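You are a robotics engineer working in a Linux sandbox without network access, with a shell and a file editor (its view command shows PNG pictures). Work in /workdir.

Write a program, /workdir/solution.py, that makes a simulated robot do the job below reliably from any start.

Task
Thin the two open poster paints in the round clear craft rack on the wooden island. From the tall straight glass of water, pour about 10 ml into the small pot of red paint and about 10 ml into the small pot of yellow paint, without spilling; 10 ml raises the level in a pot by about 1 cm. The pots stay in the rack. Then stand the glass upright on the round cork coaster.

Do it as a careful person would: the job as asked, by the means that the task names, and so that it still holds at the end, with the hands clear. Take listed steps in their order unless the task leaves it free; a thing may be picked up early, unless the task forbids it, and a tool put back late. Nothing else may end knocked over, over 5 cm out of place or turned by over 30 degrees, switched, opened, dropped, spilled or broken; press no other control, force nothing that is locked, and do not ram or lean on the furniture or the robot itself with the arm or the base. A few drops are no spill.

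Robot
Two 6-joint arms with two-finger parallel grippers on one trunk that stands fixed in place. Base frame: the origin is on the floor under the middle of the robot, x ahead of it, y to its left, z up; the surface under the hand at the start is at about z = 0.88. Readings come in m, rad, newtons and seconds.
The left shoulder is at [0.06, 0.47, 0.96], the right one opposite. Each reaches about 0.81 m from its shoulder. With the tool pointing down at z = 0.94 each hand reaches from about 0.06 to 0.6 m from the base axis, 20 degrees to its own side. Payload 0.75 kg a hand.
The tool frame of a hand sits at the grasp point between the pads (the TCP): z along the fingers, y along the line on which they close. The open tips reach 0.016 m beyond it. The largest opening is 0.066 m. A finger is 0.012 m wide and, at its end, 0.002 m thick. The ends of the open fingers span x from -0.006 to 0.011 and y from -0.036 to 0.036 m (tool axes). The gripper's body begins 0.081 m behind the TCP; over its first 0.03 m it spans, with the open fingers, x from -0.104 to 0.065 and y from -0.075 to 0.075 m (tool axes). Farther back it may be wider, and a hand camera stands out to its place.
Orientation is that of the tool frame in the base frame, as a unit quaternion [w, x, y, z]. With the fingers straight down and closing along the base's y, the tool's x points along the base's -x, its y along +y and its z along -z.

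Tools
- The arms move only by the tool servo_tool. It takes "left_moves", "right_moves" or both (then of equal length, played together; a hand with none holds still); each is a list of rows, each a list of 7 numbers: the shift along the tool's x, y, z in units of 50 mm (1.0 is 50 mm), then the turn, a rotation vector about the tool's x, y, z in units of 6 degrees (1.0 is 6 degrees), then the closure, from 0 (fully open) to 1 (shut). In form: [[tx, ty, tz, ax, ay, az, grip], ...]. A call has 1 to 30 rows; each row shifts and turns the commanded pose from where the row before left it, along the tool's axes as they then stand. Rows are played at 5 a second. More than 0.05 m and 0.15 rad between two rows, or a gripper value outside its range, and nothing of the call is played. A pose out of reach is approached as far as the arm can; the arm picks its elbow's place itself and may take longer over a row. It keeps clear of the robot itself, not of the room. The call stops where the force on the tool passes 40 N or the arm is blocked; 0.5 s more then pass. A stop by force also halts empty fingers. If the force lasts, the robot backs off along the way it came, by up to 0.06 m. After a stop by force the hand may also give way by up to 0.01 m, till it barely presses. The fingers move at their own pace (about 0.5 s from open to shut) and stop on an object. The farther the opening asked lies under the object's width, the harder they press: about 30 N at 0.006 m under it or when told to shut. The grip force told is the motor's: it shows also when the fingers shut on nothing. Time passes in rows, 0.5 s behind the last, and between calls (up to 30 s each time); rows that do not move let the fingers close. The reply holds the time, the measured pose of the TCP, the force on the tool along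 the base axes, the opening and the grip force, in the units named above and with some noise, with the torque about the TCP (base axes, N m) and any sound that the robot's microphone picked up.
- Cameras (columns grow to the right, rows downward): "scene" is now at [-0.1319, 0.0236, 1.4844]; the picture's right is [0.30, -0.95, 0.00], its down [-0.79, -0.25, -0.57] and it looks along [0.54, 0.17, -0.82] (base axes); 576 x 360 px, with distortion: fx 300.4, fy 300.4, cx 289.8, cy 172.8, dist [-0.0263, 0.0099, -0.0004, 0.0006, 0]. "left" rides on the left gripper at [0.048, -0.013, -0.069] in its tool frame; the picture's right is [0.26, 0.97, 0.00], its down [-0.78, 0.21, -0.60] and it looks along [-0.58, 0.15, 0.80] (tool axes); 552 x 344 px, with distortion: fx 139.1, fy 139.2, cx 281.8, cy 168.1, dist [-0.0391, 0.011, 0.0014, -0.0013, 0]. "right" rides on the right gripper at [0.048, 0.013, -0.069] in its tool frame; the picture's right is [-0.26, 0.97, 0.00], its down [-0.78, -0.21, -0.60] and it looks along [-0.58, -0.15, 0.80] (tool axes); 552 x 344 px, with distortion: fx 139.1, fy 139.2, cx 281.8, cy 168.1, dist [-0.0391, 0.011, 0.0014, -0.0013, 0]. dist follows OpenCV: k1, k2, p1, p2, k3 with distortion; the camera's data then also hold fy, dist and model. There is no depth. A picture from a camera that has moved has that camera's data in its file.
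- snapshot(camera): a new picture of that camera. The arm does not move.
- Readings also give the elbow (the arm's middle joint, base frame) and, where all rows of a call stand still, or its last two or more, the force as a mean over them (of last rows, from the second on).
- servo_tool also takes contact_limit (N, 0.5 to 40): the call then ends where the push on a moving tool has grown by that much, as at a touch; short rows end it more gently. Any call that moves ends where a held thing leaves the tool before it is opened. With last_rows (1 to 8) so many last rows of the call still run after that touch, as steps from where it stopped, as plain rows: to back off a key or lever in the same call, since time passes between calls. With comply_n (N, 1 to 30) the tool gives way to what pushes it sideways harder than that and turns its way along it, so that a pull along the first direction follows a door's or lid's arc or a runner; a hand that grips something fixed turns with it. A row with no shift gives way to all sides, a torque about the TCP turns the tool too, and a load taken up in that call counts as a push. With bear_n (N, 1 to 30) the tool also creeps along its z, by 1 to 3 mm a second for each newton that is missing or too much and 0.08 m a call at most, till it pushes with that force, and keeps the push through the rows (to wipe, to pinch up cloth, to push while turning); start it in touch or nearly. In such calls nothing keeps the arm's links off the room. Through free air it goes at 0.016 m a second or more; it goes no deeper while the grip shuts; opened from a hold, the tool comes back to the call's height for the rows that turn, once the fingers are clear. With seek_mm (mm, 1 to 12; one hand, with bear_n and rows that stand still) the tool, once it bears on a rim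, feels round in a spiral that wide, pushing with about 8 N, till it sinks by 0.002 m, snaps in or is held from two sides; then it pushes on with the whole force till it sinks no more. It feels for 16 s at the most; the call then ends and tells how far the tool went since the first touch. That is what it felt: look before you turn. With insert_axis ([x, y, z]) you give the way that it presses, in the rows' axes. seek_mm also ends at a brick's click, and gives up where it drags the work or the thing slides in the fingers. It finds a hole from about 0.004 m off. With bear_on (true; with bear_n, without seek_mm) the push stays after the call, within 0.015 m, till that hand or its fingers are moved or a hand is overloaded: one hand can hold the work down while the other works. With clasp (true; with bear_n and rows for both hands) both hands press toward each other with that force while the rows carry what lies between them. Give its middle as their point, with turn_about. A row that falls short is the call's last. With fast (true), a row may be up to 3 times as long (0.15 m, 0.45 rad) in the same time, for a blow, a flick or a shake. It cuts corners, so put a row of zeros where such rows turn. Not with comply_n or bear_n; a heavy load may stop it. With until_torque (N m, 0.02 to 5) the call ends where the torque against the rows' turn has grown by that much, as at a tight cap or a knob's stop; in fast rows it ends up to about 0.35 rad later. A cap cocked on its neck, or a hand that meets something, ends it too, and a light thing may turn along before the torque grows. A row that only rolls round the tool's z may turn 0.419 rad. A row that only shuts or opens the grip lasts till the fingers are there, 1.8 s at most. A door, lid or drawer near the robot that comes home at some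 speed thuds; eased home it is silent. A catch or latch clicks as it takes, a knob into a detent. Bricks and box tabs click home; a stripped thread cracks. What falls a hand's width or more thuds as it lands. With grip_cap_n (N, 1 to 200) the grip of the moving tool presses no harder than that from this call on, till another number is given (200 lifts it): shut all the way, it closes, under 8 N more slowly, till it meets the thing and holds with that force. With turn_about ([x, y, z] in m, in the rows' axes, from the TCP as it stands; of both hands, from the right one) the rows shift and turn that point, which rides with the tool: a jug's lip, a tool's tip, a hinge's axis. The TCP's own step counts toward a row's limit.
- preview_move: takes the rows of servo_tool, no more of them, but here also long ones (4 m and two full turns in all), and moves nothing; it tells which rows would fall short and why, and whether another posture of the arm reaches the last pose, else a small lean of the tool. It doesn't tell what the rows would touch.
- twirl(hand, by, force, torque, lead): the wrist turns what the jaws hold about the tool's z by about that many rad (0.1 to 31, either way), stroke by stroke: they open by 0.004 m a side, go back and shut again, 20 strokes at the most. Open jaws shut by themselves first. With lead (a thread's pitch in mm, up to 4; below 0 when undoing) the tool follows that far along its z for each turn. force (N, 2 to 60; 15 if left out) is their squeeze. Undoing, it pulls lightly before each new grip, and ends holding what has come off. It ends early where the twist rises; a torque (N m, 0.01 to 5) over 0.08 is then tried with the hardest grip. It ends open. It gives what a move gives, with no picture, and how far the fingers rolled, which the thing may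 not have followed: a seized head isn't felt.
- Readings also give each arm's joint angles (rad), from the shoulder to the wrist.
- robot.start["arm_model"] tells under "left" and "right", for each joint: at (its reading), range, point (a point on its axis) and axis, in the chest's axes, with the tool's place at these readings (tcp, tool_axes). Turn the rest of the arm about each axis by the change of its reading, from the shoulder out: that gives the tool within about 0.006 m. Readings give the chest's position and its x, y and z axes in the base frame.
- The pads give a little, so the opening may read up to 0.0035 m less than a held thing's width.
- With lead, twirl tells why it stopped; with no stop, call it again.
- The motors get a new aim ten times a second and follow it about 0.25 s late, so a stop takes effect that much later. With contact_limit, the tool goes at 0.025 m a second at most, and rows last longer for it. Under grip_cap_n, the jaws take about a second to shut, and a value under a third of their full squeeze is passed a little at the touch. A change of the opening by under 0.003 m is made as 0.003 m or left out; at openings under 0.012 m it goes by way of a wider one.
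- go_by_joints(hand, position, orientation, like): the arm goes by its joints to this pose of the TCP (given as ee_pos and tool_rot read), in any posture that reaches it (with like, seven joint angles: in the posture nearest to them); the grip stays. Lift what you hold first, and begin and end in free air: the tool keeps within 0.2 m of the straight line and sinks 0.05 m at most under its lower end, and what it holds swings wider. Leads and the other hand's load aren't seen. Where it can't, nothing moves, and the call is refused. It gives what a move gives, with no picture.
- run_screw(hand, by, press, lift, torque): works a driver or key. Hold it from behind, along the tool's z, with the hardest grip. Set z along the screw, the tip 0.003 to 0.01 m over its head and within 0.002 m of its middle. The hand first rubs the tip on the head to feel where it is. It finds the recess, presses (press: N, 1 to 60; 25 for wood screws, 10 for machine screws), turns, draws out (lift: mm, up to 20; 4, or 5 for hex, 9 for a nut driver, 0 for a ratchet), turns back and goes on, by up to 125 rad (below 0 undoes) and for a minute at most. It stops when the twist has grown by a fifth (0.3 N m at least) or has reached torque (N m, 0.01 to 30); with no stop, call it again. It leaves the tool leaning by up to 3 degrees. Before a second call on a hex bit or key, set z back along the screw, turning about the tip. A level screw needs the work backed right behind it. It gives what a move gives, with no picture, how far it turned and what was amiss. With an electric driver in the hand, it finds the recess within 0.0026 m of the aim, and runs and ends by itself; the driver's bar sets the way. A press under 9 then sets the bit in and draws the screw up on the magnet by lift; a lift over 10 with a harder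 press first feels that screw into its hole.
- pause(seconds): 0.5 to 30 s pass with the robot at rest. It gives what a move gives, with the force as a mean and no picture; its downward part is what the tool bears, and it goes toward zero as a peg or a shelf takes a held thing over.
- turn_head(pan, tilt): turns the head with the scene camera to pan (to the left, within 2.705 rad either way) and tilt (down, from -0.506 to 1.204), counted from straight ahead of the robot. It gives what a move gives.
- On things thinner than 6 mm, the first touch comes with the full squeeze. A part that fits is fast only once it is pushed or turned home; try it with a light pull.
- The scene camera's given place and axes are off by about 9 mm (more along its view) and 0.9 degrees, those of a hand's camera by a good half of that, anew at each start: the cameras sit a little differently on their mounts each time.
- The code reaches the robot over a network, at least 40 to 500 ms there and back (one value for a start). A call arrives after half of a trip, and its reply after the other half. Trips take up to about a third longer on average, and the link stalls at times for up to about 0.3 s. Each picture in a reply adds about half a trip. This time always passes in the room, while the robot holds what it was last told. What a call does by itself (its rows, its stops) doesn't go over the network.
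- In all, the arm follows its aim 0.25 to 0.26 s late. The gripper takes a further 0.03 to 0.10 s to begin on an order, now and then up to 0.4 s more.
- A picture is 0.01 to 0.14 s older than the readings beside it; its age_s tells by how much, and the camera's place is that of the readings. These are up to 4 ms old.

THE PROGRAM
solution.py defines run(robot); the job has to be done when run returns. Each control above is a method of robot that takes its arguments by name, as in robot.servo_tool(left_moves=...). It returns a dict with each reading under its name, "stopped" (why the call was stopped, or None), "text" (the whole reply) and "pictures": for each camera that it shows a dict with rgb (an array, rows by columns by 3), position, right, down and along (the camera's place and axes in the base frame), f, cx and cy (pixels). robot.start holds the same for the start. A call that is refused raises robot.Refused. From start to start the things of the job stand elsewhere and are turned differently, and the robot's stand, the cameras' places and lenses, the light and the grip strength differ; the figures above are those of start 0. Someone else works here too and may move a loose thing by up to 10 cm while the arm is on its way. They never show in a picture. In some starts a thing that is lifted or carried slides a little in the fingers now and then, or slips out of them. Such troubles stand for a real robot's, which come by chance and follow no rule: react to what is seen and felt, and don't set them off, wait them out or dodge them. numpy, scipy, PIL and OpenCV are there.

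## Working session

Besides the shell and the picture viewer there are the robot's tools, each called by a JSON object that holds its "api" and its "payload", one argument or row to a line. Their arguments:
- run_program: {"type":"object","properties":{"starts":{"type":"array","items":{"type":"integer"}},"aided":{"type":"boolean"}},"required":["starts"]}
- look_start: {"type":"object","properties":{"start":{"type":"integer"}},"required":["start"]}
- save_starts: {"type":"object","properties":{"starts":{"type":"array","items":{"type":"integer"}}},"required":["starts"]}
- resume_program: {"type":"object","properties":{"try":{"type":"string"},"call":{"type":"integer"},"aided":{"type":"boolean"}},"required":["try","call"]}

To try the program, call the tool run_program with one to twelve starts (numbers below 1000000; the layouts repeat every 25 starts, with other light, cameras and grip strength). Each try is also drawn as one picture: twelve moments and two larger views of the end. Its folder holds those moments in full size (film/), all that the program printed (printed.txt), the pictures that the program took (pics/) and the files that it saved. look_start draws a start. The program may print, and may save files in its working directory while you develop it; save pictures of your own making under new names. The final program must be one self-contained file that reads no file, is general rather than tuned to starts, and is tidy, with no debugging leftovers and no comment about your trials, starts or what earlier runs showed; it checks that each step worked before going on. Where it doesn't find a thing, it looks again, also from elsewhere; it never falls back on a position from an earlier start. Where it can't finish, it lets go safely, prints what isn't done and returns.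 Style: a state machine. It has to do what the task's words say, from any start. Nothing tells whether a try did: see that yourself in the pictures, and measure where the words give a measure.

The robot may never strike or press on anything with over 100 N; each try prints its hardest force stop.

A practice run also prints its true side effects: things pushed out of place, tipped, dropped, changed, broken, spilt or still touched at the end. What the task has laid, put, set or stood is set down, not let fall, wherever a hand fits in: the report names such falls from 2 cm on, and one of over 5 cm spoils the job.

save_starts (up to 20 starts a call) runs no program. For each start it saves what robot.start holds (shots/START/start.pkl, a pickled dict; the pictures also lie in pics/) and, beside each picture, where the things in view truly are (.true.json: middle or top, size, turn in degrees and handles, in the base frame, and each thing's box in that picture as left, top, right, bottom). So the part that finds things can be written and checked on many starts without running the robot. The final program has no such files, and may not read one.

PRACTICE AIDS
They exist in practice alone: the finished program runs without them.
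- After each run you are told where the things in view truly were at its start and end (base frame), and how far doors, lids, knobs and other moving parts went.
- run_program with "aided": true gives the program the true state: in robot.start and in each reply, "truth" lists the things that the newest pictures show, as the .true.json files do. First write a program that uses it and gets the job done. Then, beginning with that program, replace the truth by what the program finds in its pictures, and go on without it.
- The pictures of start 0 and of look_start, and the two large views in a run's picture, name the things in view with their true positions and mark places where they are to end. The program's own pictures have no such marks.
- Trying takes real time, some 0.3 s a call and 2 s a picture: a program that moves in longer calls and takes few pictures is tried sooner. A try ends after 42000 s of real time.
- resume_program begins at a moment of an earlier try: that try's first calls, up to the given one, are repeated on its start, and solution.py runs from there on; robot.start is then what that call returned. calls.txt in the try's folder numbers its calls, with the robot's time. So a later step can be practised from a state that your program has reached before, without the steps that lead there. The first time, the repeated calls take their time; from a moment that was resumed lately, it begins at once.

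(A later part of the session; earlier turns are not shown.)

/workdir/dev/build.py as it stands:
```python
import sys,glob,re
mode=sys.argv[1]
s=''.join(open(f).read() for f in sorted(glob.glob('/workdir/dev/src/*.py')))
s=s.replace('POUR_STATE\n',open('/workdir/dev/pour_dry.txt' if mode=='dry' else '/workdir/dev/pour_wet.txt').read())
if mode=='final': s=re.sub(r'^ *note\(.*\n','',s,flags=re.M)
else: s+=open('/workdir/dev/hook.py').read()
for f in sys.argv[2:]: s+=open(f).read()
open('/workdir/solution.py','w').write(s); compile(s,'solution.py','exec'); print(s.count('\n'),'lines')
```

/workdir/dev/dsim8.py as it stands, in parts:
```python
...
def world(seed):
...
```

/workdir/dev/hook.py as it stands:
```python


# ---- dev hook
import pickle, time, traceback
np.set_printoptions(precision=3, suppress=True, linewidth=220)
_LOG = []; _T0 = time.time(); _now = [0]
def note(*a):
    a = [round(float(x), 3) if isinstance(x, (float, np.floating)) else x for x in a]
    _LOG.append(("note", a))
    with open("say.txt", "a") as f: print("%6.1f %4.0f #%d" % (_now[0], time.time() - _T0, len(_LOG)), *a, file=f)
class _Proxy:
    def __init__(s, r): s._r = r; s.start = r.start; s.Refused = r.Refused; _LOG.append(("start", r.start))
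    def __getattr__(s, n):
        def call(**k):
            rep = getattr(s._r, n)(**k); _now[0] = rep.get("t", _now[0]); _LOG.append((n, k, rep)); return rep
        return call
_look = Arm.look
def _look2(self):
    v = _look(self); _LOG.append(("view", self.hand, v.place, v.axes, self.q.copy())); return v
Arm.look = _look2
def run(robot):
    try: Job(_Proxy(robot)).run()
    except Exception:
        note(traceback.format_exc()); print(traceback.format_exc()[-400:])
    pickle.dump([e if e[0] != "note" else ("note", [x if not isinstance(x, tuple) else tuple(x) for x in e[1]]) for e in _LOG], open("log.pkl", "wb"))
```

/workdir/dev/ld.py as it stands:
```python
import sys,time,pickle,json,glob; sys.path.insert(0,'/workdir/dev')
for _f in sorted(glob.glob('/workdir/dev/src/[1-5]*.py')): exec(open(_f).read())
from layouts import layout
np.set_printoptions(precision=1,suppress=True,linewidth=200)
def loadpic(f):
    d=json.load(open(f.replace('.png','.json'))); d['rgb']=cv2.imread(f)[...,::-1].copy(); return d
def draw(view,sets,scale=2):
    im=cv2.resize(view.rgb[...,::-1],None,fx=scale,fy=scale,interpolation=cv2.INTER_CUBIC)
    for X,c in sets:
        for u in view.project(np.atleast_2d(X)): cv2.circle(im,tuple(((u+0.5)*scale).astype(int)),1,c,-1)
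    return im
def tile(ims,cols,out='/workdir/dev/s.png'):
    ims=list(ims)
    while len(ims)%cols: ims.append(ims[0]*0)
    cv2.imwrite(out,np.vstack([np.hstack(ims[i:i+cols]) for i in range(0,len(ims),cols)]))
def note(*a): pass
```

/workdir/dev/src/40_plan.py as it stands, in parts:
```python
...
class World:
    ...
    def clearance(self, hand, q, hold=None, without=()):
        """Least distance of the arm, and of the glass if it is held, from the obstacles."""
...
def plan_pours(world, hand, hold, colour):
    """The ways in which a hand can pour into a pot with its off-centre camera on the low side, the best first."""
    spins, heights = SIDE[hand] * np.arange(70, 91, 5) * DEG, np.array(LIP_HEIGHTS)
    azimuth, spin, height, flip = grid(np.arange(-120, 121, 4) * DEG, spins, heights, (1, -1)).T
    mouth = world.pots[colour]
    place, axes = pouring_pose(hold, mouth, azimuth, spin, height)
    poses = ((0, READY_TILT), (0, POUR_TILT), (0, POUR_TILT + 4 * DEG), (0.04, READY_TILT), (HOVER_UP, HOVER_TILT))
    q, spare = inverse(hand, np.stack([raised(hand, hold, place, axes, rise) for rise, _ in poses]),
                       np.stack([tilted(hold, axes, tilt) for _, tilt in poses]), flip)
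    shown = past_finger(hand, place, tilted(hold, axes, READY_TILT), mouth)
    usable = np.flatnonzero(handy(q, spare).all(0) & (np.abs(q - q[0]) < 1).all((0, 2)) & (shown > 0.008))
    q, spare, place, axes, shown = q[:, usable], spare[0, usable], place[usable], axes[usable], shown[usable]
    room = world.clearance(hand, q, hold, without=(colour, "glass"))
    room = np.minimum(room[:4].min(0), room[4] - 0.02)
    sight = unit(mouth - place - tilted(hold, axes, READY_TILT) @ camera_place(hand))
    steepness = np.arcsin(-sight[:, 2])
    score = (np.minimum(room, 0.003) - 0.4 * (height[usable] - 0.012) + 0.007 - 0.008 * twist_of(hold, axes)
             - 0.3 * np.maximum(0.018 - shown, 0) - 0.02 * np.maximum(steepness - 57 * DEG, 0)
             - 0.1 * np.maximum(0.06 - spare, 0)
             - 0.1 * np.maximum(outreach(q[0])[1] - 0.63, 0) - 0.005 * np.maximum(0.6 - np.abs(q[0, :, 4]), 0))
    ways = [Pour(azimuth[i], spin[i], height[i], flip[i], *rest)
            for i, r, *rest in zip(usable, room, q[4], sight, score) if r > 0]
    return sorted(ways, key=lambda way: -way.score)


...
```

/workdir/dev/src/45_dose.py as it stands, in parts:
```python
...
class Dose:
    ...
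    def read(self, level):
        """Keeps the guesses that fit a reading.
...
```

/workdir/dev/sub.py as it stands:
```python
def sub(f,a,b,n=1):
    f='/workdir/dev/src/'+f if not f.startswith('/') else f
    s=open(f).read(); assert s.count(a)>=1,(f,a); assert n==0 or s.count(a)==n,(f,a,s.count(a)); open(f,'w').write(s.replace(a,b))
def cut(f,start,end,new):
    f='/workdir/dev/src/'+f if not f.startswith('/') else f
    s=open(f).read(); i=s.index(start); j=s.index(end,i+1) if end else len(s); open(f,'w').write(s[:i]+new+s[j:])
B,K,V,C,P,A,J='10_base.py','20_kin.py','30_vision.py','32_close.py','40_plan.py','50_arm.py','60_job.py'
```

```bash
cd /workdir/dev; head -c 29000 src/60_job.py
```

```text
# ---------------------------------------------------------------- the job

HEAD_POSES = ((-0.05, 0.85), (-0.4, 0.75), (0.3, 0.9), (-0.15, 0.6), (-0.2, 1.1))

# Least scores for a thing to count as seen, and as kept in sight where it is known to be.
GLASS_SEEN, GLASS_KEPT, OUTLINE_SEEN, OUTLINE_KEPT = 0.62, 0.42, 0.42, 0.3
COASTER_SEEN, CORK_CLEAR, CORK_SEEN, CORK_KEPT = 0.62, 0.52, 0.38, 0.28
POT_SEEN, POT_KEPT = 0.3, 0.2

MOST_AIMS, MOST_TROUBLES, MOST_STEPS = 3, 18, 200


class Job:
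    """The state machine. Each state is a method that returns the next state, or None at the end.

    survey -> choose -> take -> choose -> aim -> read_level <-> pour, the same for the
    second pot, then choose -> set_on_coaster -> finish

    Where one arm does not reach both the glass and the next place, or the glass has slid in the
    fingers, stand_aside or put_back sets it on the table to be taken anew. Trouble in a state leads to recover.
    """

    def __init__(self, robot):
        self.robot = robot
        self.arms = {hand: Arm(robot, hand) for hand in SIDE}
        self.mishaps = (Trouble, robot.Refused, ValueError, IndexError)
        self.world = self.bare = self.home = self.stance = self.table_offset = None
        self.arm, self.hold, self.up = None, None, UP
        self.to_thin, self.pourers, self.doses = ["red", "yellow"], {}, {}
        self.way, self.mouth, self.pot_up = None, None, UP
        self.tried, self.dazzling_sights, self.setbacks = [], [], Counter()
        self.stale = self.doubtful = self.on_coaster = False
        self.troubles, self.relayed = 0, False

    def run(self):
        state, steps = self.survey, 0
        while state is not None:
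            steps += 1
            if (steps > MOST_STEPS or self.troubles > MOST_TROUBLES) and state != self.finish:
                state = self.give_up
            note("STATE", state.__name__)
            try:
                state = state()
            except self.mishaps as trouble:
                print(f"{state.__name__}: {trouble}")
                note("TROUBLE", str(trouble), "" if isinstance(trouble, Trouble) else __import__("traceback").format_exc())
                self.troubles += 1
                state = self.recover

    # ------------------------------------------------------------ states

    def survey(self):
        """With the arms out of the way, finds the rack, the glass and the coaster with the head's camera."""
        for arm in self.arms.values():
            if self.hold is not None and arm is self.arm:
                self.hold_aside()
            else:
                self.park(arm)
        world, former = None, self.world
        for pan, tilt in HEAD_POSES:
            self.robot.turn_head(pan=pan, tilt=tilt)
            view = View(self.robot.snapshot(camera="scene")["pictures"]["scene"])
            rack = None if world else find_rack(view)
            if rack:
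                world, self.bare = World(*rack), bare_spots(view)
            if world and world.glass is None and self.hold is None:
                foot, score = find_glass(view, world.pivot)
                note("glass", foot, score)
                known = former and former.glass is not None and norm(foot + former.offset - former.glass) < 0.06
                world.glass = foot if score > (GLASS_KEPT if known else GLASS_SEEN) else None
            if world and world.coaster is None:
                spot, score = find_coaster(view, world.pivot)
                note("coaster from head", spot, score)
                world.coaster = spot if score > COASTER_SEEN else None
            found = world and (world.glass is not None or self.hold is not None)
            if found and world.coaster is not None:
                break
        if not found:
            self.troubles += 4
            raise Trouble("the rack or the standing glass was not found")
        if former:
            world.shift(former.offset)
            world.coaster = former.coaster if world.coaster is None else world.coaster
        self.world, self.stale = world, False
        return self.choose

    def choose(self):
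        """Decides which arm does what next."""
        dose = self.doses.get(self.to_thin[0]) if self.to_thin else None
        if dose and dose.over():
            print(f"The {self.to_thin.pop(0)} paint has got about {dose.given():.1f} ml.")
            self.tried = []
        hand = self.pourer(self.to_thin[0]) if self.to_thin else "right"
        if self.hold is None:
            self.arm = self.arms[hand]
            if self.stance_score(hand, self.world.glass) < (0.0 if self.relayed else 0.014):
                self.arm = max(self.arms.values(), key=lambda arm: self.stance_score(arm.hand, self.world.glass))
                self.setbacks[hand] += self.relayed
            return self.take
        if self.arm.hand != hand or not self.hold_serves():
            return self.stand_aside
        return self.aim if self.to_thin else self.set_on_coaster

    def take(self):
        """Takes the glass under its rim and lifts it."""
        arm, world = self.arm, self.world
        if arm.grip:
            arm.set_grip(0.0)
        rim, axis = self.sight_glass(self.taking_stance())
        stance = self.taking_stance()
        self.go(arm, stance.before)
        rim, axis = self.standing_glass(arm.look(), rim, axis, 0.04)
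        for distance, looks in ((0.045, 1), (0.03, 4), (0.018, 1), (0.0, 1)):
            for _ in range(looks):
                axes = turn_onto(UP, axis) @ standing_pose(USUAL_HOLD, world.glass, stance.azimuth)[1]
                place = stand_off(rim - axes @ USUAL_HOLD.rim, stance.azimuth, distance)
                arm.settle(place, axes, tries=1 if distance else 2, pace=0.2)
                rim, axis = self.standing_glass(arm.look(), rim, axis, 0.025 if distance > 0.04 else 0.018)
                note("aside", (rim - GRIP_UNDER_RIM * axis - arm.place) @ arm.axes * 1e3)
                if abs((rim - GRIP_UNDER_RIM * axis - arm.place) @ arm.axes[:, 1]) < 0.0013:
                    break
        if norm(rim - arm.place - arm.axes @ USUAL_HOLD.rim) > 0.01:
            raise Trouble("the glass is not between the fingers")
        world.shift((rim - GLASS_HEIGHT * UP - world.glass) * UP)
        self.home, self.table_offset, world.glass = world.glass - world.offset, world.offset, None
        self.hold, self.up = Hold((rim - arm.place) @ arm.axes, axis @ arm.axes), axis
        self.on_coaster, self.stance, self.tried = False, stance, []
        arm.set_grip(1.0)
        self.check_hold()
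        self.up = arm.axes @ self.hold.axis
        for rise in (0.025, LIFT - 0.025):
            arm.glide(arm.place + rise * UP, arm.axes)
            self.check_hold()
            if not self.hold_serves():
                return self.put_back
        self.relayed = False
        return self.choose

    def put_back(self):
        """Lowers a glass that has slid in the fingers as it was lifted straight back to where it stood."""
        print("The glass slid in the fingers and is put back.")
        self.troubles += 1
        self.lower(self.home + self.world.offset, self.stance)
        self.let_go(self.stance)
        return self.choose

    def aim(self):
        """Brings the glass, tilted short of pouring, to the pot, correcting by the pot's picture on the way down."""
        arm, colour = self.arm, self.to_thin[0]
        way = self.pouring_way(colour)
        if way is None or len(self.tried) >= MOST_AIMS:
            print(f"aim: the {arm.hand} hand's grip does not serve for the {colour} pot")
            self.troubles += 2
            self.setbacks[arm.hand, colour] += 1
            del self.pourers[colour]
            return self.stand_aside
        self.tried.append(way)
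        self.go(arm, way.hover)
        mouth, up = self.sight_pot(colour), UP
        if not fit_to_pour(self.hold):
            return self.choose
        self.world.shift(mouth - self.world.pots[colour])
        way = self.pouring_way(colour, near=way)
        for above in (0.06, 0.025, 0.008, 0.0, 0.0, 0.0, 0.0):
            hold = self.hold
            place, axes = pouring_pose(hold, mouth, way.azimuth, way.spin, way.height, up)
            arm.settle(raised(arm.hand, hold, place, axes, above), tilted(hold, axes, READY_TILT, up),
                       tries=1 if above else 2)
            view = self.check_hold()
            if slid(hold, self.hold):
                raise Trouble("the glass slid in the fingers")
            if arm.borne:
                note("borne", way.height)
                way = way._replace(height=way.height + 0.008)
            mouth, axis, seen = fit_pot(self.past_glass(view), colour, mouth, up, 0.015 if above > 0.05 else 0.008)
            note("pot", colour, mouth * 1e3, axis[:2] / DEG, seen)
            if seen < (POT_KEPT if colour in self.doses else POT_SEEN):
                raise Trouble(f"the {colour} pot was lost from sight")
            up = unit(up + 0.4 * (axis - up))
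            self.way, self.mouth, self.pot_up = way, mouth, up
            miss = self.lip_miss(mouth)
            note("miss", miss * 1e3)
            if above == 0 and norm(miss[:2]) < 0.002 and -0.002 < miss[2] < 0.0025 and not arm.borne:
                break
        if norm(miss[:2]) > 0.004 or not -0.003 < miss[2] < 0.007 or arm.borne:
            raise Trouble(f"the lip could not be brought over the {colour} pot")
        if colour in self.doses:
            self.doses[colour].unsettle(2.5 * DEG)
        arm.relax()
        arm.roll(np.array([0.4, 0.8, 1.0]) * roll_for(self.hold, arm.aimed_axes(), REST_TILT, up))
        return self.read_level

POUR_STATE

    def stand_aside(self):
        """Stands the glass on the table, for the arm that is needed next to take it."""
        taker = self.pourer(self.to_thin[0]) if self.to_thin else "right"
        self.set_on_table(taker)
        self.relayed = True
        return self.choose if taker == self.arm.hand else self.survey

    def set_on_coaster(self):
        """Stands the glass on the middle of the coaster."""
        arm, world = self.arm, self.world
        if world.coaster is None:
            self.stale = True
            raise Trouble("the coaster was not found")
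        former = self.back_to_table()
        stance = self.setting_stance(world.coaster)
        self.go(arm, stance.above, former)
        expected, world.coaster = world.coaster, self.sight_coaster()
        if norm(world.coaster - expected) > 0.04:
            return self.set_on_coaster
        arm.settle(*self.upright_pose(world.coaster + 0.05 * UP, stance.azimuth), tries=1)
        self.follow_coaster(0.03)
        for last in (False, False, True):
            foot = self.lower(world.coaster, stance)
            world.coaster = at_height(world.coaster, foot[2])
            self.follow_coaster(0.025)
            note("touch", (world.coaster - foot) * 1e3)
            if last or norm(world.coaster - foot) < 0.008:
                break
            arm.glide(arm.place + 0.03 * UP, arm.axes)
        spot, score = find_coaster_below(self.let_go(stance), world.glass, 0.06)
        note("placed", (spot - world.glass) * 1e3, score)
        if score < CORK_SEEN or norm(spot - world.glass) > 0.016:
            raise Trouble("the glass does not stand on the coaster's middle")
        self.on_coaster = True
        return self.finish

    def recover(self):
        """Backs away from whatever went wrong and starts again from a fresh look."""
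        self.back_away()
        if self.hold is None:
            return self.survey
        self.check_hold()
        return self.survey if self.stale else self.choose

    def give_up(self):
        """Stands the glass on the table, if it is still held."""
        for _ in range(3):
            try:
                self.back_away()
                if self.hold is not None:
                    self.set_on_table(self.arm.hand)
                break
            except self.mishaps as trouble:
                print(f"give_up: {trouble}")
        return self.finish

    def finish(self):
        """Takes the hands away and tells what is not done."""
        for arm in self.arms.values():
            try:
                if self.hold is None or arm is not self.arm:
                    self.park(arm)
            except self.mishaps as trouble:
                print(f"finish: {trouble}")
        undone = [f"the {colour} paint has not got about 10 ml" for colour in ("red", "yellow")
                  if colour not in self.doses or not self.doses[colour].right()]
        undone += [] if self.on_coaster else ["the glass is not on the coaster"]
        print("Not done: " + "; ".join(undone) if undone else "Both paints are thinned; the glass is on the coaster.")

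    # ------------------------------------------------------------ choices

    def hold_serves(self):
        return (fit_to_pour if self.to_thin else fit_to_carry)(self.hold)

    def pourer(self, colour):
        """The hand for a pot: the right one, which also reaches the coaster, unless the left does far better."""
        if colour not in self.pourers:
            scores = {hand: max((way.score for way in plan_pours(self.world, hand, USUAL_HOLD, colour)), default=-1)
                      for hand in SIDE}
            note("pourer", colour, scores)
            if max(scores.values()) == -1:
                self.stale = True
                raise Trouble(f"neither arm reaches the {colour} pot")
            left_holds = self.hold is not None and self.arm.hand == "left"
            scores["right"] += 0.003 if left_holds else 0.004
            self.pourers[colour] = max(SIDE, key=lambda hand: scores[hand] - 0.003 * self.setbacks[hand, colour])
        return self.pourers[colour]

    def stance_score(self, hand, foot, hold=USUAL_HOLD):
        return max((way.score for way in plan_stances(self.world, hand, hold, foot)), default=-1)

    def taking_stance(self):
        """The stance for taking the glass that leaves the wrist wound the right way for the pours to come."""
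        arm = self.arm
        pours = [plan_pours(self.world, arm.hand, USUAL_HOLD, colour) for colour in self.to_thin
                 if self.pourer(colour) == arm.hand]

        def worth(stance):
            total = stance.score - 0.001 * effort(arm.q, stance.before)
            for ways in pours:
                total += max((way.score - 0.002 * effort(stance.above, way.hover) for way in ways[:40]
                              if same_winding(stance.above, way.hover)), default=-0.03)
            return total

        stances = plan_stances(self.world, arm.hand, USUAL_HOLD, self.world.glass)
        if not stances:
            raise Trouble("the glass cannot be reached")
        note("stance", max(stances, key=worth))
        return max(stances, key=worth)

    def bare_place(self, taker):
        """A place on the table where the glass can be set down and then be taken by the hand `taker`.

        It lies near where the glass stood, well in from the table's edge and, since each arm has
        errors of its own, well within the other arm's reach: the more so if that arm has missed it before.
        """
        arm, world = self.arm, self.world
        home, spots = self.home + world.offset, self.bare + world.offset
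        inland = spots[:, 0].min(initial=home[0] + 0.03) + 0.035
        clear = (spots[:, 0] < world.pivot[0] + 0.03) & (spots[:, 1] < world.pivot[1])
        clear &= (norm((spots - world.pivot)[:, :2]) > RACK_RADIUS + 0.065) & (norm(spots - shoulder(taker)) < 0.71)
        if world.coaster is not None:
            clear &= norm((spots - world.coaster)[:, :2]) > COASTER_RADIUS + 0.06

        def worth(spot):
            outward = unit(across(spot - shoulder(taker), UP)) * (1 + self.setbacks[taker])
            short = sum(self.stance_score(taker, spot + more * outward) < 0.01 for more in (0.012, 0.024, 0.036))
            return (min(self.stance_score(arm.hand, spot, self.hold), self.stance_score(taker, spot))
                    - 0.005 * short * (taker != arm.hand) - 0.2 * max(inland - spot[0], 0) - 0.01 * norm(spot - home))

        spot = max([home, *spots[clear][::clear.sum() // 70 + 1]], key=worth)
        note("relay", spot, worth(spot), clear.sum())
        if worth(spot) < -0.025:
            self.stale = True
            raise Trouble("no bare place on the table can be reached")
        return spot

    def setting_stance(self, foot):
        """The stance for setting the glass on a spot, planned a little short if that lies beyond the easy reach."""
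        arm = self.arm
        for short in (0.0, 0.012, 0.024, 0.036, 0.05):
            spot = foot + short * unit(across(shoulder(arm.hand) - foot, UP))
            stances = [way for way in plan_stances(self.world, arm.hand, self.hold, spot)
                       if same_winding(arm.q, way.above)]
            if stances:
                return max(stances, key=lambda way: way.score - 0.002 * effort(arm.q, way.above))
        raise Trouble("the place for the glass cannot be reached")

    def pouring_way(self, colour, near=None):
        """The best way to pour with the present grip, or None. It shuns failed ways, or stays near a given one."""
        arm = self.arm
        ways = [way for way in plan_pours(self.world, arm.hand, self.hold, colour) if same_winding(arm.q, way.hover)
                and (near is None or way.flip == near.flip and np.abs(way.hover - near.hover).max() < 0.5)]

        def worth(way):
            failures = sum(abs(way.azimuth - old.azimuth) < 10 * DEG and way.spin == old.spin
                           for old in self.tried if old is not near)
            dazzle = sum(max(20 * DEG - angle_between(way.sight, sight), 0) for sight in self.dazzling_sights)
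            return way.score - 0.001 * effort(arm.q, way.hover) - 0.002 * failures - 0.03 * dazzle

        note("way", *([(w.azimuth / DEG, w.spin / DEG, w.height, w.flip, w.score * 1e3) for w in [max(ways, key=worth, default=near)] if w] or [(0, 0, 0)])[0])
        return max(ways, key=worth, default=near)

    # ------------------------------------------------------------ looking

    def sight_glass(self, stance):
        """Finds the glass anew from above with the hand's camera, and returns its rim and axis."""
        arm, world = self.arm, self.world
        looks = [inverse(arm.hand, world.glass + 0.26 * UP - back * heading(stance.azimuth),
                         side_grip_axes(stance.azimuth, pitch * DEG), stance.flip)
                 for back, pitch in ((0.13, 40), (0.11, 30), (0.09, 20), (0.07, 12))]
        looks = [q for q, spare in looks if spare > SPARE_REACH and same_winding(q, stance.before) and q[2] < 2.6
                 and ((q > JOINT_LOW + 0.1) & (q < JOINT_HIGH - 0.1)).all() and world.clearance(arm.hand, q) > 0.035]
        for look in looks[:2] or [stance.above]:
            self.go(arm, look)
            view = arm.look()
            rim, axis, score = fit_standing_glass(view, world.glass + GLASS_HEIGHT * UP, UP, 0.06)
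            note("sight", (rim - GLASS_HEIGHT * UP - world.glass) * 1e3, axis[:2] / DEG, score, water_shows(view, rim, axis))
            if score > OUTLINE_SEEN and water_shows(view, rim, axis):
                off = (rim - world.glass) * [1, 1, 0]
                self.doubtful = norm(off) > 0.028 and not self.doubtful
                if self.doubtful:
                    raise Trouble("the glass may have been moved")
                world.shift(off)
                return rim, axis
        self.troubles += 2
        raise Trouble("the hand's camera does not show the glass")

    def standing_glass(self, view, rim, axis, reach):
        """Rim and axis of the standing glass, measured anew."""
        rim, new_axis, score = fit_standing_glass(view, rim, axis, reach)
        note("rim", rim * 1e3, new_axis[:2] / DEG, score, water_shows(view, rim, new_axis))
        if (score < (OUTLINE_KEPT if water_shows(view, rim, new_axis) else OUTLINE_SEEN)
                or angle_between(new_axis, UP) > 14 * DEG):
            raise Trouble("the glass does not stand where it was seen")
        self.world.glass = at_height(rim, self.world.glass[2])
        return rim, unit(axis + new_axis)

    def check_hold(self):
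        """Makes sure that the glass is in the fingers and measures how it sits there. Returns the picture."""
        arm = self.arm
        for sunk in (0.0, 0.03, 0.0):
            if not 0.05 < arm.gap < 0.064:
                self.hold, self.world.glass = None, at_height(arm.place, TABLE + self.world.offset[2])
                raise Trouble("the glass is not in the fingers")
            view = arm.look()
            rim, axis, score = fit_held_glass(arm.in_tool(view), self.hold.rim - sunk * self.hold.axis, self.hold.axis)
            note("hold", rim * 1e3, axis / DEG, score)
            seen, known = Hold(rim, axis), self.hold
            if score > (OUTLINE_SEEN if slid(known, seen) else OUTLINE_KEPT):
                self.hold = seen if slid(known, seen) else Hold((rim + known.rim) / 2, unit(axis + known.axis))
                return view
        raise Trouble("the held glass was not made out")

    def past_glass(self, view):
        arm = self.arm
        return view.behind(glass_mask(view, arm.place + arm.axes @ self.hold.rim, arm.axes @ self.hold.axis))

    def look_round(self, *shifts):
        """Pictures past the held glass: from here, then from each shift (ahead, left, up) that there is room for."""
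        arm = self.arm
        start, axes, ahead = arm.place, arm.axes, unit(across(arm.axes[:, 2], UP))
        yield self.past_glass(self.check_hold())
        for shift in np.array(shifts) @ [ahead, np.cross(UP, ahead), UP]:
            place = drawn_in(arm.hand, start + shift, axes)
            if self.world.clearance(arm.hand, arm.solve(place, axes), self.hold) > 0.01:
                arm.settle(place, axes, tries=1)
                yield self.past_glass(self.check_hold())

    def sight_pot(self, colour):
        """The pot's mouth as the hand's camera finds it from high above."""
        expected = self.world.pots[colour]
        for view in self.look_round((-0.035, 0, 0.02), (0, 0.03, 0.01), (0, -0.03, 0.01)):
            patch = at_height(find_pot(view, colour, expected, 0.08)[0], expected[2])
            mouth, _, seen = max(fit_pot(view, colour, expected, UP, 0.045), fit_pot(view, colour, patch, UP, 0.02),
                                 key=lambda fit: fit[2])
            note("sight pot", (mouth - expected) * 1e3, seen)
            if seen > POT_SEEN and norm(mouth - expected) < 0.07:
                return mouth
        self.stale = True
        raise Trouble(f"the hand's camera does not show the {colour} pot")

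    def sight_coaster(self):
        """The coaster's middle as the hand's camera finds it from above, where the glass may hide most of it."""
        sights = []
        for view in self.look_round((0.045, 0, 0), (0.02, -0.04, 0), (0.02, 0.04, 0)):
            sights.append(find_coaster_below(view, self.world.coaster, 0.13))
            note("coaster", sights[-1][0] * 1e3, sights[-1][1])
            if sights[-1][1] > CORK_CLEAR:
                break
        spot, score = max(sights, key=lambda sight: sight[1])
        if score < CORK_SEEN:
            self.stale = True
            raise Trouble("the hand's camera does not show the coaster")
        return spot

    def follow_coaster(self, reach):
        """Makes sure that the coaster is still under the glass, and corrects its place if it shows clearly."""
        spot, score = find_coaster_below(self.past_glass(self.check_hold()), self.world.coaster, reach)
        note("coaster", spot * 1e3, score)
        if score < CORK_KEPT:
            self.stale = True
            raise Trouble("the coaster is not under the glass")
        if score > CORK_CLEAR:
            self.world.coaster = spot

    def lip_miss(self, mouth):
        """How far the lip would be from its planned place if the glass were now rolled to the tilt for pouring."""
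        up = self.pot_up
        axes = tilted(self.hold, self.arm.axes, POUR_TILT, up)
        axis = axes @ self.hold.axis
        lip = self.arm.place + axes @ self.hold.rim - GLASS_RADIUS * unit(across(up, axis))
        return lip - (mouth + self.way.height * up - LIP_BACK * unit(across(axis, up)))

    # ------------------------------------------------------------ moving

    def go(self, arm, goal, *other_worlds):
        hold = self.hold if arm is self.arm else None
        route = plan_route((self.world, *other_worlds), arm.hand, hold, arm.q, goal)
        note("route", arm.hand, arm.q, route)
        if route is None:
            raise Trouble(f"the {arm.hand} arm has no clear way")
        arm.travel(route, 1.0 if hold is None else 0.7)

    def park(self, arm):
        if arm.place[2] < TABLE + 0.24:
            arm.glide(drawn_in(arm.hand, at_height(arm.place, TABLE + 0.25), arm.axes), arm.axes, 0.7)
        if np.abs(arm.q - PARKED).max() > 0.15:
            if self.world is None:
                arm.travel([PARKED])
            else:
                self.go(arm, PARKED)

    def hold_aside(self):
        """Holds the glass up at the arm's own side, out of the head's view of the table."""
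        arm = self.arm
        aside = [inverse(arm.hand, *standing_pose(self.hold, shoulder(arm.hand) + [0.36, 0, 0.1], azimuth), flip)[0]
                 for azimuth, flip in grid((-0.6, 0.6), (1, -1))]
        self.go(arm, min(aside, key=lambda q: effort(arm.q, q) + 10 * (not same_winding(arm.q, q))))

    def back_away(self):
        """Takes the held glass up, or draws the open fingers back from the standing one."""
        arm = self.arm
        if self.hold is not None:
            self.rise()
        elif arm is not None and arm.place[2] < TABLE + 0.19:
            arm.set_grip(0.0)
            arm.glide(arm.place - STAND_OFF * arm.axes[:, 2], arm.axes)

    def rise(self):
        """Rolls the held glass back from a pouring tilt and takes it up, clear of the rack."""
        arm, hold = self.arm, self.hold
        if tilt_of(hold, arm.axes, self.pot_up) > READY_TILT + 2 * DEG:
            arm.roll(np.array([0.3, 0.6, 0.85, 1.0]) * roll_for(hold, arm.axes, READY_TILT, self.pot_up))
        place, axes = arm.place, arm.axes
        height = TABLE + 0.21 + self.world.offset[2] - place[2]
        if height > 0.03:
            arm.glide(place + 0.03 * UP, axes)
            easier = tilted(hold, axes, HOVER_TILT) if tilt_of(hold, axes) > HOVER_TILT else axes
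            arm.glide(raised(arm.hand, hold, place, easier, height), easier, 0.5)

    def back_to_table(self):
        """Shifts the world back to how the arm found it at the glass, since its errors at a pot are others.

        Returns the world as it was, which still holds where the arm now is.
        """
        former = copy(self.world)
        self.world.shift(self.table_offset - self.world.offset)
        return former

    def set_on_table(self, taker):
        """Stands the glass on bare table, well in from its edge."""
        former = self.back_to_table()
        foot = self.bare_place(taker)
        stance = self.setting_stance(foot)
        self.go(self.arm, stance.above, former)
        margin = table_margin(self.past_glass(self.check_hold()), foot)
        note("margin", margin * 1e3)
        if margin < GLASS_RADIUS + 0.007:
            self.table_offset = self.table_offset + [GLASS_RADIUS + 0.014 - margin, 0, 0]
            raise Trouble("the place for the glass is too near the table's edge")
        self.lower(foot, stance)
        self.let_go(stance)

    def upright_pose(self, foot, azimuth):
        """Tool pose for the glass upright on a spot, by the vertical that was measured when it was taken."""
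        axes = turn_onto(UP, self.up) @ standing_pose(self.hold, foot, azimuth)[1]
        return foot + GLASS_HEIGHT * self.up - axes @ self.hold.rim, axes

    def lower(self, foot, stance):
        """Lowers the glass on to a spot until it is borne, and returns where its foot then is."""
        arm = self.arm
        self.check_hold()
        place, axes = self.upright_pose(foot, stance.azimuth)
        over = np.clip(arm.place[2] - place[2], 0, 0.03)
        arm.settle(place + over * UP, axes, tries=2)
        arm.glide(place + 0.6 * over * UP, axes, 0.15)
        stalled, drift = 0, arm.drift
        while stalled < (1 if arm.borne else 3):
            height, (aim_place, aim_axes) = arm.place[2], forward(arm.hand, arm.aim)[:2]
            arm.play(np.array([arm.solve(aim_place - s * UP, aim_axes) for s in (0.002, 0.004, 0.006)]))
            note("lower", (arm.place - place) * 1e3, arm.borne)
            stalled = stalled + 1 if height - arm.place[2] < 0.002 else 0
            if arm.place[2] < place[2] - 0.04 or aim_place[2] < place[2] - 0.08:
                raise Trouble("the glass did not come to stand")
        arm.drift = drift
        arm.relax()
 
```

```bash
cd /workdir/dev; tail -c +28900 src/60_job.py; cat pour_wet.txt; cat src/45_dose.py; cat mem.py
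```

```text
     raise Trouble("the glass did not come to stand")
        arm.drift = drift
        arm.relax()
        return arm.place + arm.axes @ (self.hold.rim - GLASS_HEIGHT * self.hold.axis)

    def let_go(self, stance):
        """Lets go of the standing glass and backs away. Returns a picture of what lies round it.

        A glass that was set down a little aslant leans on one finger, so the hand gives way to it as it leaves.
        """
        arm, hold = self.arm, self.hold
        rim, axis = arm.place + arm.axes @ hold.rim, arm.axes @ hold.axis
        arm.set_grip(0.0)
        self.hold, self.world.glass = None, rim - GLASS_HEIGHT * UP
        for back in (0.0, 0.003, 0.007, 0.01, STAND_OFF - 0.02):
            rim, axis, _ = fit_standing_glass(arm.look(), rim, axis, 0.008, 3.5 * DEG)
            aside = across(rim - arm.place, axis) @ arm.axes[:, 1] - across(hold.rim, hold.axis)[1]
            note("lean", aside * 1e3, (rim - GLASS_HEIGHT * UP - self.world.glass) * 1e3, axis[:2] / DEG, _)
            place = arm.place + 1.5 * np.clip(aside, -0.0025, 0.0025) * arm.axes[:, 1]
            arm.glide(stand_off(place, stance.azimuth, back), arm.axes, 0.2)
        view = arm.look()
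        rim, axis = self.standing_glass(view, rim, axis, 0.015)
        self.world.glass = rim - GLASS_HEIGHT * axis
        return view.behind(glass_mask(view, rim, axis))


def run(robot):
    Job(robot).run()
    def read_level(self):
        """With the glass rolled back, reads how much water the pot has got and decides whether it needs more.

        A partly hidden pot shows its direction far better than its distance, so its known height is kept.
        """
        colour, hold, up = self.to_thin[0], self.hold, self.pot_up
        dose = self.doses.get(colour)
        view = self.past_glass(self.check_hold())
        if not slid(hold, self.hold):
            self.hold = hold
        elif dose:
            dose.unsettle(DEG)
        mouth, _, seen = fit_pot(view, colour, self.mouth, up)
        note("gauge", mouth * 1e3, self.pot_up[:2] / DEG, seen)
        level, sight = read_wall(view, mouth, up), unit(mouth - view.place)
        self.mouth = mouth + sight * ((self.mouth - mouth) @ up) / (sight @ up)
        if seen < POT_KEPT or level is None or dose is None and (level.depth or 0) < 0.007:
            raise Trouble(f"the level in the {colour} pot does not show")
        if level.dazzling:
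            self.dazzling_sights.append(sight)
            raise Trouble(f"a lamp's reflection hides the level in the {colour} pot")
        dose = self.doses.setdefault(colour, Dose(level))
        dose.read(level)
        note("cycle", colour, dose.peak / DEG, (level.depth or 0) * 1e3, dose.amounts.std(), level.shade, dose.given(), dose.onset.mean() / DEG, tilt_of(self.hold, self.arm.axes, self.pot_up) / DEG, self.lip_miss(self.mouth) * 1e3)
        if dose.over():
            self.rise()
            return self.choose
        return self.pour

    def pour(self):
        """Tips one portion into the pot, first bringing the lip back over it if the arm sagged or the glass slid."""
        arm, colour = self.arm, self.to_thin[0]
        dose = self.doses[colour]
        for last in (False, False, False, True):
            miss = self.lip_miss(self.mouth)
            if norm(miss) > 0.01 or not fit_to_pour(self.hold):
                raise Trouble(f"the lip is no longer over the {colour} pot")
            if last or norm(miss[:2]) < 0.003 and -0.003 < miss[2] < 0.004:
                break
            arm.settle(arm.place - miss, arm.axes, tries=2)
            arm.relax()
            dose.unsettle(0.5 * DEG)
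        arm.roll(roll_for(self.hold, arm.aimed_axes(), dose.tip(dose.next_peak()), self.pot_up))
        return self.read_level
# ---------------------------------------------------------------- dosing, in millilitres and millimetres

DOSE, MOST_DOSE, ENOUGH, ENOUGH_UNSEEN, TOO_MUCH = 10.0, 11.0, 8.8, 8.0, 13.5
LEAST_PORTION, MOST_PORTION = 0.8, 3.0
ML_PER_MM, TILT_PER_ML = 1.05, 0.14 * DEG
REST_TILT, LAST_PEAK = 66.5 * DEG, 86 * DEG
STEP_WHEN_DRY, STEP_WHEN_HIDDEN = 1.8 * DEG, 0.6 * DEG
GUESSES = 8000


def bell(x, width):
    return np.exp(-0.5 * (x / width) ** 2) / (2.5 * width)


def edge_fit(depth, room, spread, lost_at):
    """How well a reading of the dark band's end fits a liquid that stands `room` under the mouth.

    Once the pot's neck hides the liquid's edge a false one shows, and from a room of `lost_at` on none at all.
    """
    lost = np.interp(room, [lost_at - 1, lost_at + 1], [0.85, 0.005])
    if depth is None:
        return lost
    true, false = bell(1e3 * depth - room, spread), bell(1e3 * depth - np.maximum(room + 1.5, 4.4), 1.4)
    return (1 - lost) * (true + np.interp(room, [2.5, 5.5], [0.95, 0.05]) * (false - true)) + 0.003


class Dose:
    """How much water a pot has got, and how far to tip the glass for the next portion.

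    A trickle scatters in drops, so the water goes in short gushes: the glass is tipped to a peak
    and straight back. A gush grows with how far the peak lies beyond the tilt at which the glass
    begins to run. That tilt is unknown, and the pot's neck hides the last third of the rise, so
    many guesses are carried along and those that fit the pictures are kept (a particle filter).
    """

    def __init__(self, dry):
        self.dry, self.peak, self.rng = dry, 70.5 * DEG, np.random.default_rng(0)
        self.span = 2.7 * DEG * np.exp(self.noise(0.3))
        self.onset = (78 + self.noise(3.2)) * DEG - self.span
        self.shade_gone_at = 11.9 + self.noise(0.7)
        self.amounts, self.level = np.zeros(GUESSES), dry

    def noise(self, width):
        return width * self.rng.normal(size=GUESSES)

    def given(self):
        return self.amounts.mean()

    def enough(self):
        """A level that has risen out of sight is near the brim, so less is risked then."""
        return self.given() > (ENOUGH if self.level.depth else ENOUGH_UNSEEN)

    def right(self):
        return self.enough() and self.given() < TOO_MUCH

    def over(self):
        return self.enough() or self.peak > LAST_PEAK

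    def portions(self, peak):
        """What a peak gives, by each of the guesses and with the scatter from one gush to the next."""
        beyond = np.maximum(peak + self.noise(0.3 * DEG) - self.onset - TILT_PER_ML * self.amounts, 0)
        return 2.3 * (beyond / self.span) ** 1.8 * np.exp(self.noise(0.2))

    def unsettle(self, angle):
        """The glass has been moved, so its tilt is known less well than before."""
        self.onset = self.onset + self.noise(angle)

    def read(self, level):
        """Keeps the guesses that fit a reading.

        Clouded water hides the wall up to the level. Clear water looks lighter than the bare paint
        did, a thin layer of it reads too high, and the wall shows through it and pales only by degrees.
        """
        amounts, dry, self.level = self.amounts, self.dry, level
        room = 1e3 * dry.depth - amounts / ML_PER_MM
        bent = np.interp(amounts, [0, 0.3, 5], [0, -0.35, 0.3])
        seen_through = (0.07 + 0.9 * dry.shade) * np.clip((self.shade_gone_at - amounts) / 7, 0, 1)
        clear = edge_fit(level.depth, room + bent, np.where(amounts < 0.1, 0.3, 0.6), -1.0)
        clear = clear * (bell(level.shade - seen_through, 0.035 + 0.07 * seen_through) + 0.05)
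        clouded = edge_fit(level.depth, room - 0.2, 0.5, 2.5)
        clouded = clouded * (bell(level.shade - 0.075 * np.maximum(room - 3, 0), 0.04) + 0.05)
        clearness = np.interp(level.surface - dry.surface + 2 * level.unevenness, [0.12, 0.22], [0.01, 0.99])
        fit = clouded + clearness * (clear - clouded)
        kept = self.rng.choice(GUESSES, GUESSES, p=fit / fit.sum())
        self.span, self.onset, self.shade_gone_at, self.amounts = (
            guesses[kept] for guesses in (self.span, self.onset, self.shade_gone_at, amounts))

    def next_peak(self):
        """The greatest tilt that is unlikely to overfill the pot. Each gush loses a few drops, so none is made tiny."""
        wanted = min(DOSE - self.given(), MOST_PORTION)
        highest = self.peak + np.interp(self.given(), [0.5, 6], [STEP_WHEN_DRY, STEP_WHEN_HIDDEN])
        for peak in np.arange(highest, REST_TILT + DEG, -0.1 * DEG):
            portions = self.portions(peak)
            safe = np.percentile(self.amounts + portions, 95) < MOST_DOSE
            if portions.mean() < (wanted if safe else LEAST_PORTION):
                break
        return peak

    def tip(self, peak):
        """Counts the gush of a peak, and returns the tilts that make it, one for each row."""
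        self.peak = peak
        self.unsettle(np.where(self.rng.random(GUESSES) < 0.04, 1.2, 0.2) * DEG)
        self.amounts = self.amounts + self.portions(peak)
        return np.r_[np.arange(peak, REST_TILT, -2.1 * DEG)[::-1], np.arange(peak, REST_TILT, -6 * DEG), REST_TILT]


import sys; a=sys.argv[1:]; sys.argv=['x']
import resource,time
exec(open('/workdir/dev/ld.py').read())
def rss(l): print('%-14s %.1fs peak %d MB'%(l,time.process_time(),resource.getrusage(0).ru_maxrss/1024))
rss('start')
view=View(loadpic('/workdir/runs/065_start259/pics/005_scene.png'))
rack=find_rack(view); rss('rack'); w=World(*rack); b=bare_spots(view); rss('bare')
w.glass,s=find_glass(view,w.pivot); rss('glass'); print(w.glass,s); w.coaster,s=find_coaster(view,w.pivot); rss('coaster'); print(w.coaster,s)
for c in('red','yellow'):
    for h in SIDE: P=plan_pours(w,h,USUAL_HOLD,c); rss('pours %d'%len(P))
S=plan_stances(w,'right',USUAL_HOLD,w.glass); rss('stances')
plan_route((w,),'right',None,PARKED,S[0].before); rss('route')
```

```bash
cd /workdir; ls; ls tries* 2>/dev/null | tail -30; cat dev/post.py
```

```text
dev
pics
runs
shots
solution.py
start0
import sys; a=sys.argv[1:]; sys.argv=['x']
exec(open('/workdir/dev/rp.py').read())
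np.set_printoptions(precision=2,suppress=True,linewidth=220)
r=Rec(a[0]); hold=USUAL_HOLD
for f in r.files:
    n=int(f.split('/')[-1].split('_')[0]); hand='left' if 'left' in f.split('/')[-1] else 'right'
    if not int(a[1])<=n<=int(a[2]): continue
    v,hold,sc,p,T=r.get(n,hold); q,sp=inverse(hand,p,T,1)
    print(n,(p*1e3).round(),'pitch %.0f'%np.degrees(np.arcsin(-T[2,2])),q,'spare %.0f out %.0f'%(sp*1e3,outreach(q)[1]*1e3),'hold',(hold.rim*1e3).round(),(hold.axis/DEG).round(),'%.2f'%sc,'tilt %.0f'%(tilt_of(hold,T)/DEG))
```

```bash
cd /workdir/dev; cat > e1.py <<'EOF'
exec(open('sub.py').read())
sub(P,'''    room = world.clearance(hand, q, hold, without=(colour, "glass"))
    room = np.minimum''','''    room = np.hstack([world.clearance(hand, part, hold, (colour, "glass")) for part in np.array_split(q, 12, 1)])
    room = np.minimum''')
EOF
python e1.py; python build.py final; python lint.py; python mem.py; cat ../runs/065_start269/printed.txt; ls ../runs/065_start269 ../runs/065_start269/pics | head -80
```

```text
1775 lines
unused run
attr __doc__
attr __doc__
attr __doc__
attr __doc__
Counter()
[]
start          0.5s peak 92 MB
rack           0.6s peak 117 MB
bare           0.7s peak 117 MB
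glass          0.8s peak 117 MB
[ 0.4 -0.1  0.9] 1.1444646
coaster        0.9s peak 117 MB
[ 0.5 -0.3  0.9] 1.0
pours 157      1.7s peak 139 MB
pours 466      2.6s peak 149 MB
pours 342      3.5s peak 153 MB
pours 294      4.4s peak 153 MB
stances        4.4s peak 153 MB
route          4.4s peak 153 MB
take: the glass is not between the fingers
take: the glass is not between the fingers
take: the glass is not between the fingers
take: the glass is not between the fingers
take: the glass is not between the fingers
take: the glass is not between the fingers
take: the glass is not between the fingers
take: the glass is not between the fingers
The glass slid in the fingers and is put back.
take: the glass is not between the fingers
take: the glass is not between the fingers
take: the glass is not between the fingers
take: the glass is not between the fingers
take: the glass is not between the fingers
The red paint has got about 9.0 ml.
The yellow paint has got about 10.4 ml.
Both paints are thinned; the glass is on the coaster.
../runs/065_start269:
calls.txt
film
film.png
pics
printed.txt
solution.py

../runs/065_start269/pics:
000_left.json
000_left.png
000_right.json
000_right.png
000_scene.json
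000_scene.png
005_scene.json
005_scene.png
008_right.json
008_right.png
011_right.json
011_right.png
013_right.json
013_right.png
016_right.json
016_right.png
018_right.json
018_right.png
021_right.json
021_right.png
024_right.json
024_right.png
026_right.json
026_right.png
029_right.json
029_right.png
031_right.json
031_right.png
032_right.json
032_right.png
045_right.json
045_right.png
048_right.json
048_right.png
050_right.json
050_right.png
052_right.json
052_right.png
055_right.json
055_right.png
057_right.json
057_right.png
064_scene.json
064_scene.png
068_left.json
068_left.png
071_left.json
071_left.png
073_left.json
073_left.png
076_left.json
076_left.png
078_left.json
078_left.png
080_left.json
080_left.png
084_left.json
084_left.png
094_scene.json
094_scene.png
098_left.json
098_left.png
100_left.json
100_left.png
103_left.json
103_left.png
105_left.json
105_left.png
107_left.json
107_left.png
111_left.json
```

```bash
cd /workdir/dev; cat rp.py; cat ld.py; cat ../runs/065_start266/printed.txt; head -40 ../runs/065_start269/calls.txt | cut -c1-200
```

```text
exec(open('/workdir/dev/ld.py').read())
np.set_printoptions(precision=1, suppress=True)
class Rec:
    """pictures of a final-build try, with calibrated mounts"""
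    def __init__(s,run):
        s.R='/workdir/runs/'+run.replace('/','_start')+'/pics/'; s.m={}
        s.files=sorted(glob.glob(s.R+'*_left.png')+glob.glob(s.R+'*_right.png'),key=lambda f:int(f.split('/')[-1].split('_')[0]))
        for hand in SIDE:
            fs=[f for f in s.files if hand in f.split('/')[-1] and '/000' not in f]
            if fs:
                p,T,nv=s.nominal(fs[0]); m=fit_mount(nv); s.m[hand]=(m,finger_mask(m))
    def nominal(s,f):
        hand='left' if 'left' in f.split('/')[-1] else 'right'; sd=SIDE[hand]
        mp=np.array([0.048,0.013*sd,-0.069]); mA=np.array([[-0.26*sd,0.97,0],[-0.78,-0.21*sd,-0.6],[-0.58,-0.15*sd,0.8]])
        u,_,vt=np.linalg.svd(mA); mA=u@vt
        v=View(loadpic(f)); T=v.axes.T@mA; u,_,vt=np.linalg.svd(T); T=u@vt; p=v.place-T@mp
        return p,T,View(v.picture,mp,v.axes@T)
    def get(s,n,hold=USUAL_HOLD):
        f=[f for f in s.files if int(f.split('/')[-1].split('_')[0])==n][0]; hand='left' if 'left' in f.split('/')[-1] else 'right'
        p,T,nv=s.nominal(f); m,fi=s.m[hand]
        view=View(nv.picture,p+T@m.place,m.axes@T.T,fi)
        rim,axis,sc=fit_held_glass(View(nv.picture,m.place,m.axes),hold.rim,hold.axis)
        return view.behind(glass_mask(view,p+T@rim,T@axis)),Hold(rim,axis),sc,p,T
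def crop(v,sets,c,half=70,scale=3,label=''):
    im=draw(v,sets,scale); u=(v.project(c)*scale).astype(int); im=cv2.copyMakeBorder(im,*[half*scale]*4,cv2.BORDER_CONSTANT)
    u=np.clip(u,0,[552*scale,344*scale]); im=im[u[1]:u[1]+2*half*scale,u[0]:u[0]+2*half*scale].copy(); cv2.putText(im,label,(3,16),0,0.55,(0,0,255),2); return im
import sys,time,pickle,json,glob; sys.path.insert(0,'/workdir/dev')
for _f in sorted(glob.glob('/workdir/dev/src/[1-5]*.py')): exec(open(_f).read())
from layouts import layout
np.set_printoptions(precision=1,suppress=True,linewidth=200)
def loadpic(f):
    d=json.load(open(f.replace('.png','.json'))); d['rgb']=cv2.imread(f)[...,::-1].copy(); return d
def draw(view,sets,scale=2):
    im=cv2.resize(view.rgb[...,::-1],None,fx=scale,fy=scale,interpolation=cv2.INTER_CUBIC)
    for X,c in sets:
        for u in view.project(np.atleast_2d(X)): cv2.circle(im,tuple(((u+0.5)*scale).astype(int)),1,c,-1)
    return im
def tile(ims,cols,out='/workdir/dev/s.png'):
    ims=list(ims)
    while len(ims)%cols: ims.append(ims[0]*0)
    cv2.imwrite(out,np.vstack([np.hstack(ims[i:i+cols]) for i in range(0,len(ims),cols)]))
def note(*a): pass
aim: the glass slid in the fingers
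The red paint has got about 9.2 ml.
The yellow paint has got about 8.9 ml.
set_on_coaster: the right arm was stopped: stopped in row 4 (right hand): the force on the tool passed its limit at 40 N (the readings are from after the stop); the commanded pose is now the measured one
recover: the right arm was stopped: stopped in row 3 (right hand): the force on the tool passed its limit at 40 N (the readings are from after the stop); the commanded pose is now the measured one
recover: the right arm was stopped: stopped in row 4 (right hand): the force on the tool passed its limit at 40 N (the readings are from after the stop); the commanded pose is now the measured one
set_on_coaster: the right arm was stopped: stopped in row 4 (right hand): the force on the tool passed its limit at 40 N (the readings are from after the stop); the commanded pose is now the measured one
set_on_coaster: the right arm was stopped: stopped in row 4 (right hand): the force on the tool passed its limit at 40 N (the readings are from after the stop); the commanded pose is now the measured one
set_on_coaster: the right arm was stopped: stopped in row 3 (right hand): the force on the tool passed its limit at 40 N (the readings are from after the stop); the commanded pose is now the measured one
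recover: the right arm was stopped: stopped in row 8 (right hand): the force on the tool passed its limit at 40 N (the readings are from after the stop); the commanded pose is now the measured one
set_on_coaster: the right arm was stopped: stopped in row 4 (right hand): the force on the tool passed its limit at 40 N (the readings are from after the stop); the commanded pose is now the measured one
set_on_coaster: the right arm was stopped: stopped in row 4 (right hand): the force on the tool passed its limit at 40 N (the readings are from after the stop); the commanded pose is now the measured one
set_on_coaster: the right arm was stopped: stopped in row 4 (right hand): the force on the tool passed its limit at 40 N (the readings are from after the stop); the commanded pose is now the measured one
set_on_coaster: the right arm was stopped: stopped in row 4 (right hand): the force on the tool passed its limit at 40 N (the readings are from after the stop); the commanded pose is now the measured one
recover: the right arm was stopped: stopped in row 4 (right hand): the force on the tool passed its limit at 40 N (the readings are from after the stop); the commanded pose is now the measured one
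set_on_coaster: the right arm was stopped: stopped in row 3 (right hand): the force on the tool passed its limit at 40 N (the readings are from after the stop); the commanded pose is now the measured one
set_on_coaster: the right arm was stopped: stopped in row 4 (right hand): the force on the tool passed its limit at 40 N (the readings are from after the stop); the commanded pose is now the measured one
set_on_coaster: the right arm was stopped: stopped in row 4 (right hand): the force on the tool passed its limit at 40 N (the readings are from after the stop); the commanded pose is now the measured one
set_on_coaster: the right arm was stopped: stopped in row 4 (right hand): the force on the tool passed its limit at 40 N (the readings are from after the stop); the commanded pose is now the measured one
recover: the right arm was stopped: stopped in row 5 (right hand): the force on the tool passed its limit at 40 N (the readings are from after the stop); the commanded pose is now the measured one
set_on_coaster: the right arm was stopped: stopped in row 5 (right hand): the force on the tool passed its limit at 40 N (the readings are from after the stop); the commanded pose is now the measured one
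give_up: the right arm was stopped: stopped in row 4 (right hand): the force on the tool passed its limit at 40 N (the readings are from after the stop); the commanded pose is now the measured one
give_up: the right arm was stopped: stopped in row 4 (right hand): the force on the tool passed its limit at 40 N (the readings are from after the stop); the commanded pose is now the measured one
give_up: the right arm was stopped: stopped in row 5 (right hand): the force on the tool passed its limit at 40 N (the readings are from after the stop); the commanded pose is now the measured one
Not done: the glass is not on the coaster
1 3.9 s servo_tool
2 10.1 s servo_tool
3 11.6 s turn_head
4 12.0 s snapshot
5 22.4 s servo_tool
6 22.7 s snapshot
7 28.0 s servo_tool
8 28.3 s snapshot
9 31.9 s servo_tool
10 32.2 s snapshot
11 35.3 s servo_tool
12 35.6 s snapshot
13 38.4 s servo_tool
14 38.6 s snapshot
15 42.3 s servo_tool
16 42.6 s snapshot
17 47.9 s servo_tool
18 48.2 s snapshot
19 50.5 s servo_tool
20 50.8 s snapshot
21 54.7 s servo_tool
22 55.0 s snapshot
23 58.7 s servo_tool
24 59.0 s snapshot
25 59.8 s snapshot
26 63.6 s servo_tool
27 65.1 s servo_tool
28 66.9 s servo_tool
29 68.3 s servo_tool
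30 69.7 s servo_tool
31 71.1 s servo_tool
32 72.5 s servo_tool
33 73.5 s servo_tool
34 75.1 s servo_tool
35 75.3 s snapshot
36 77.2 s servo_tool
37 77.4 s snapshot
38 79.3 s servo_tool
39 79.6 s snapshot
40 81.4 s servo_tool
```

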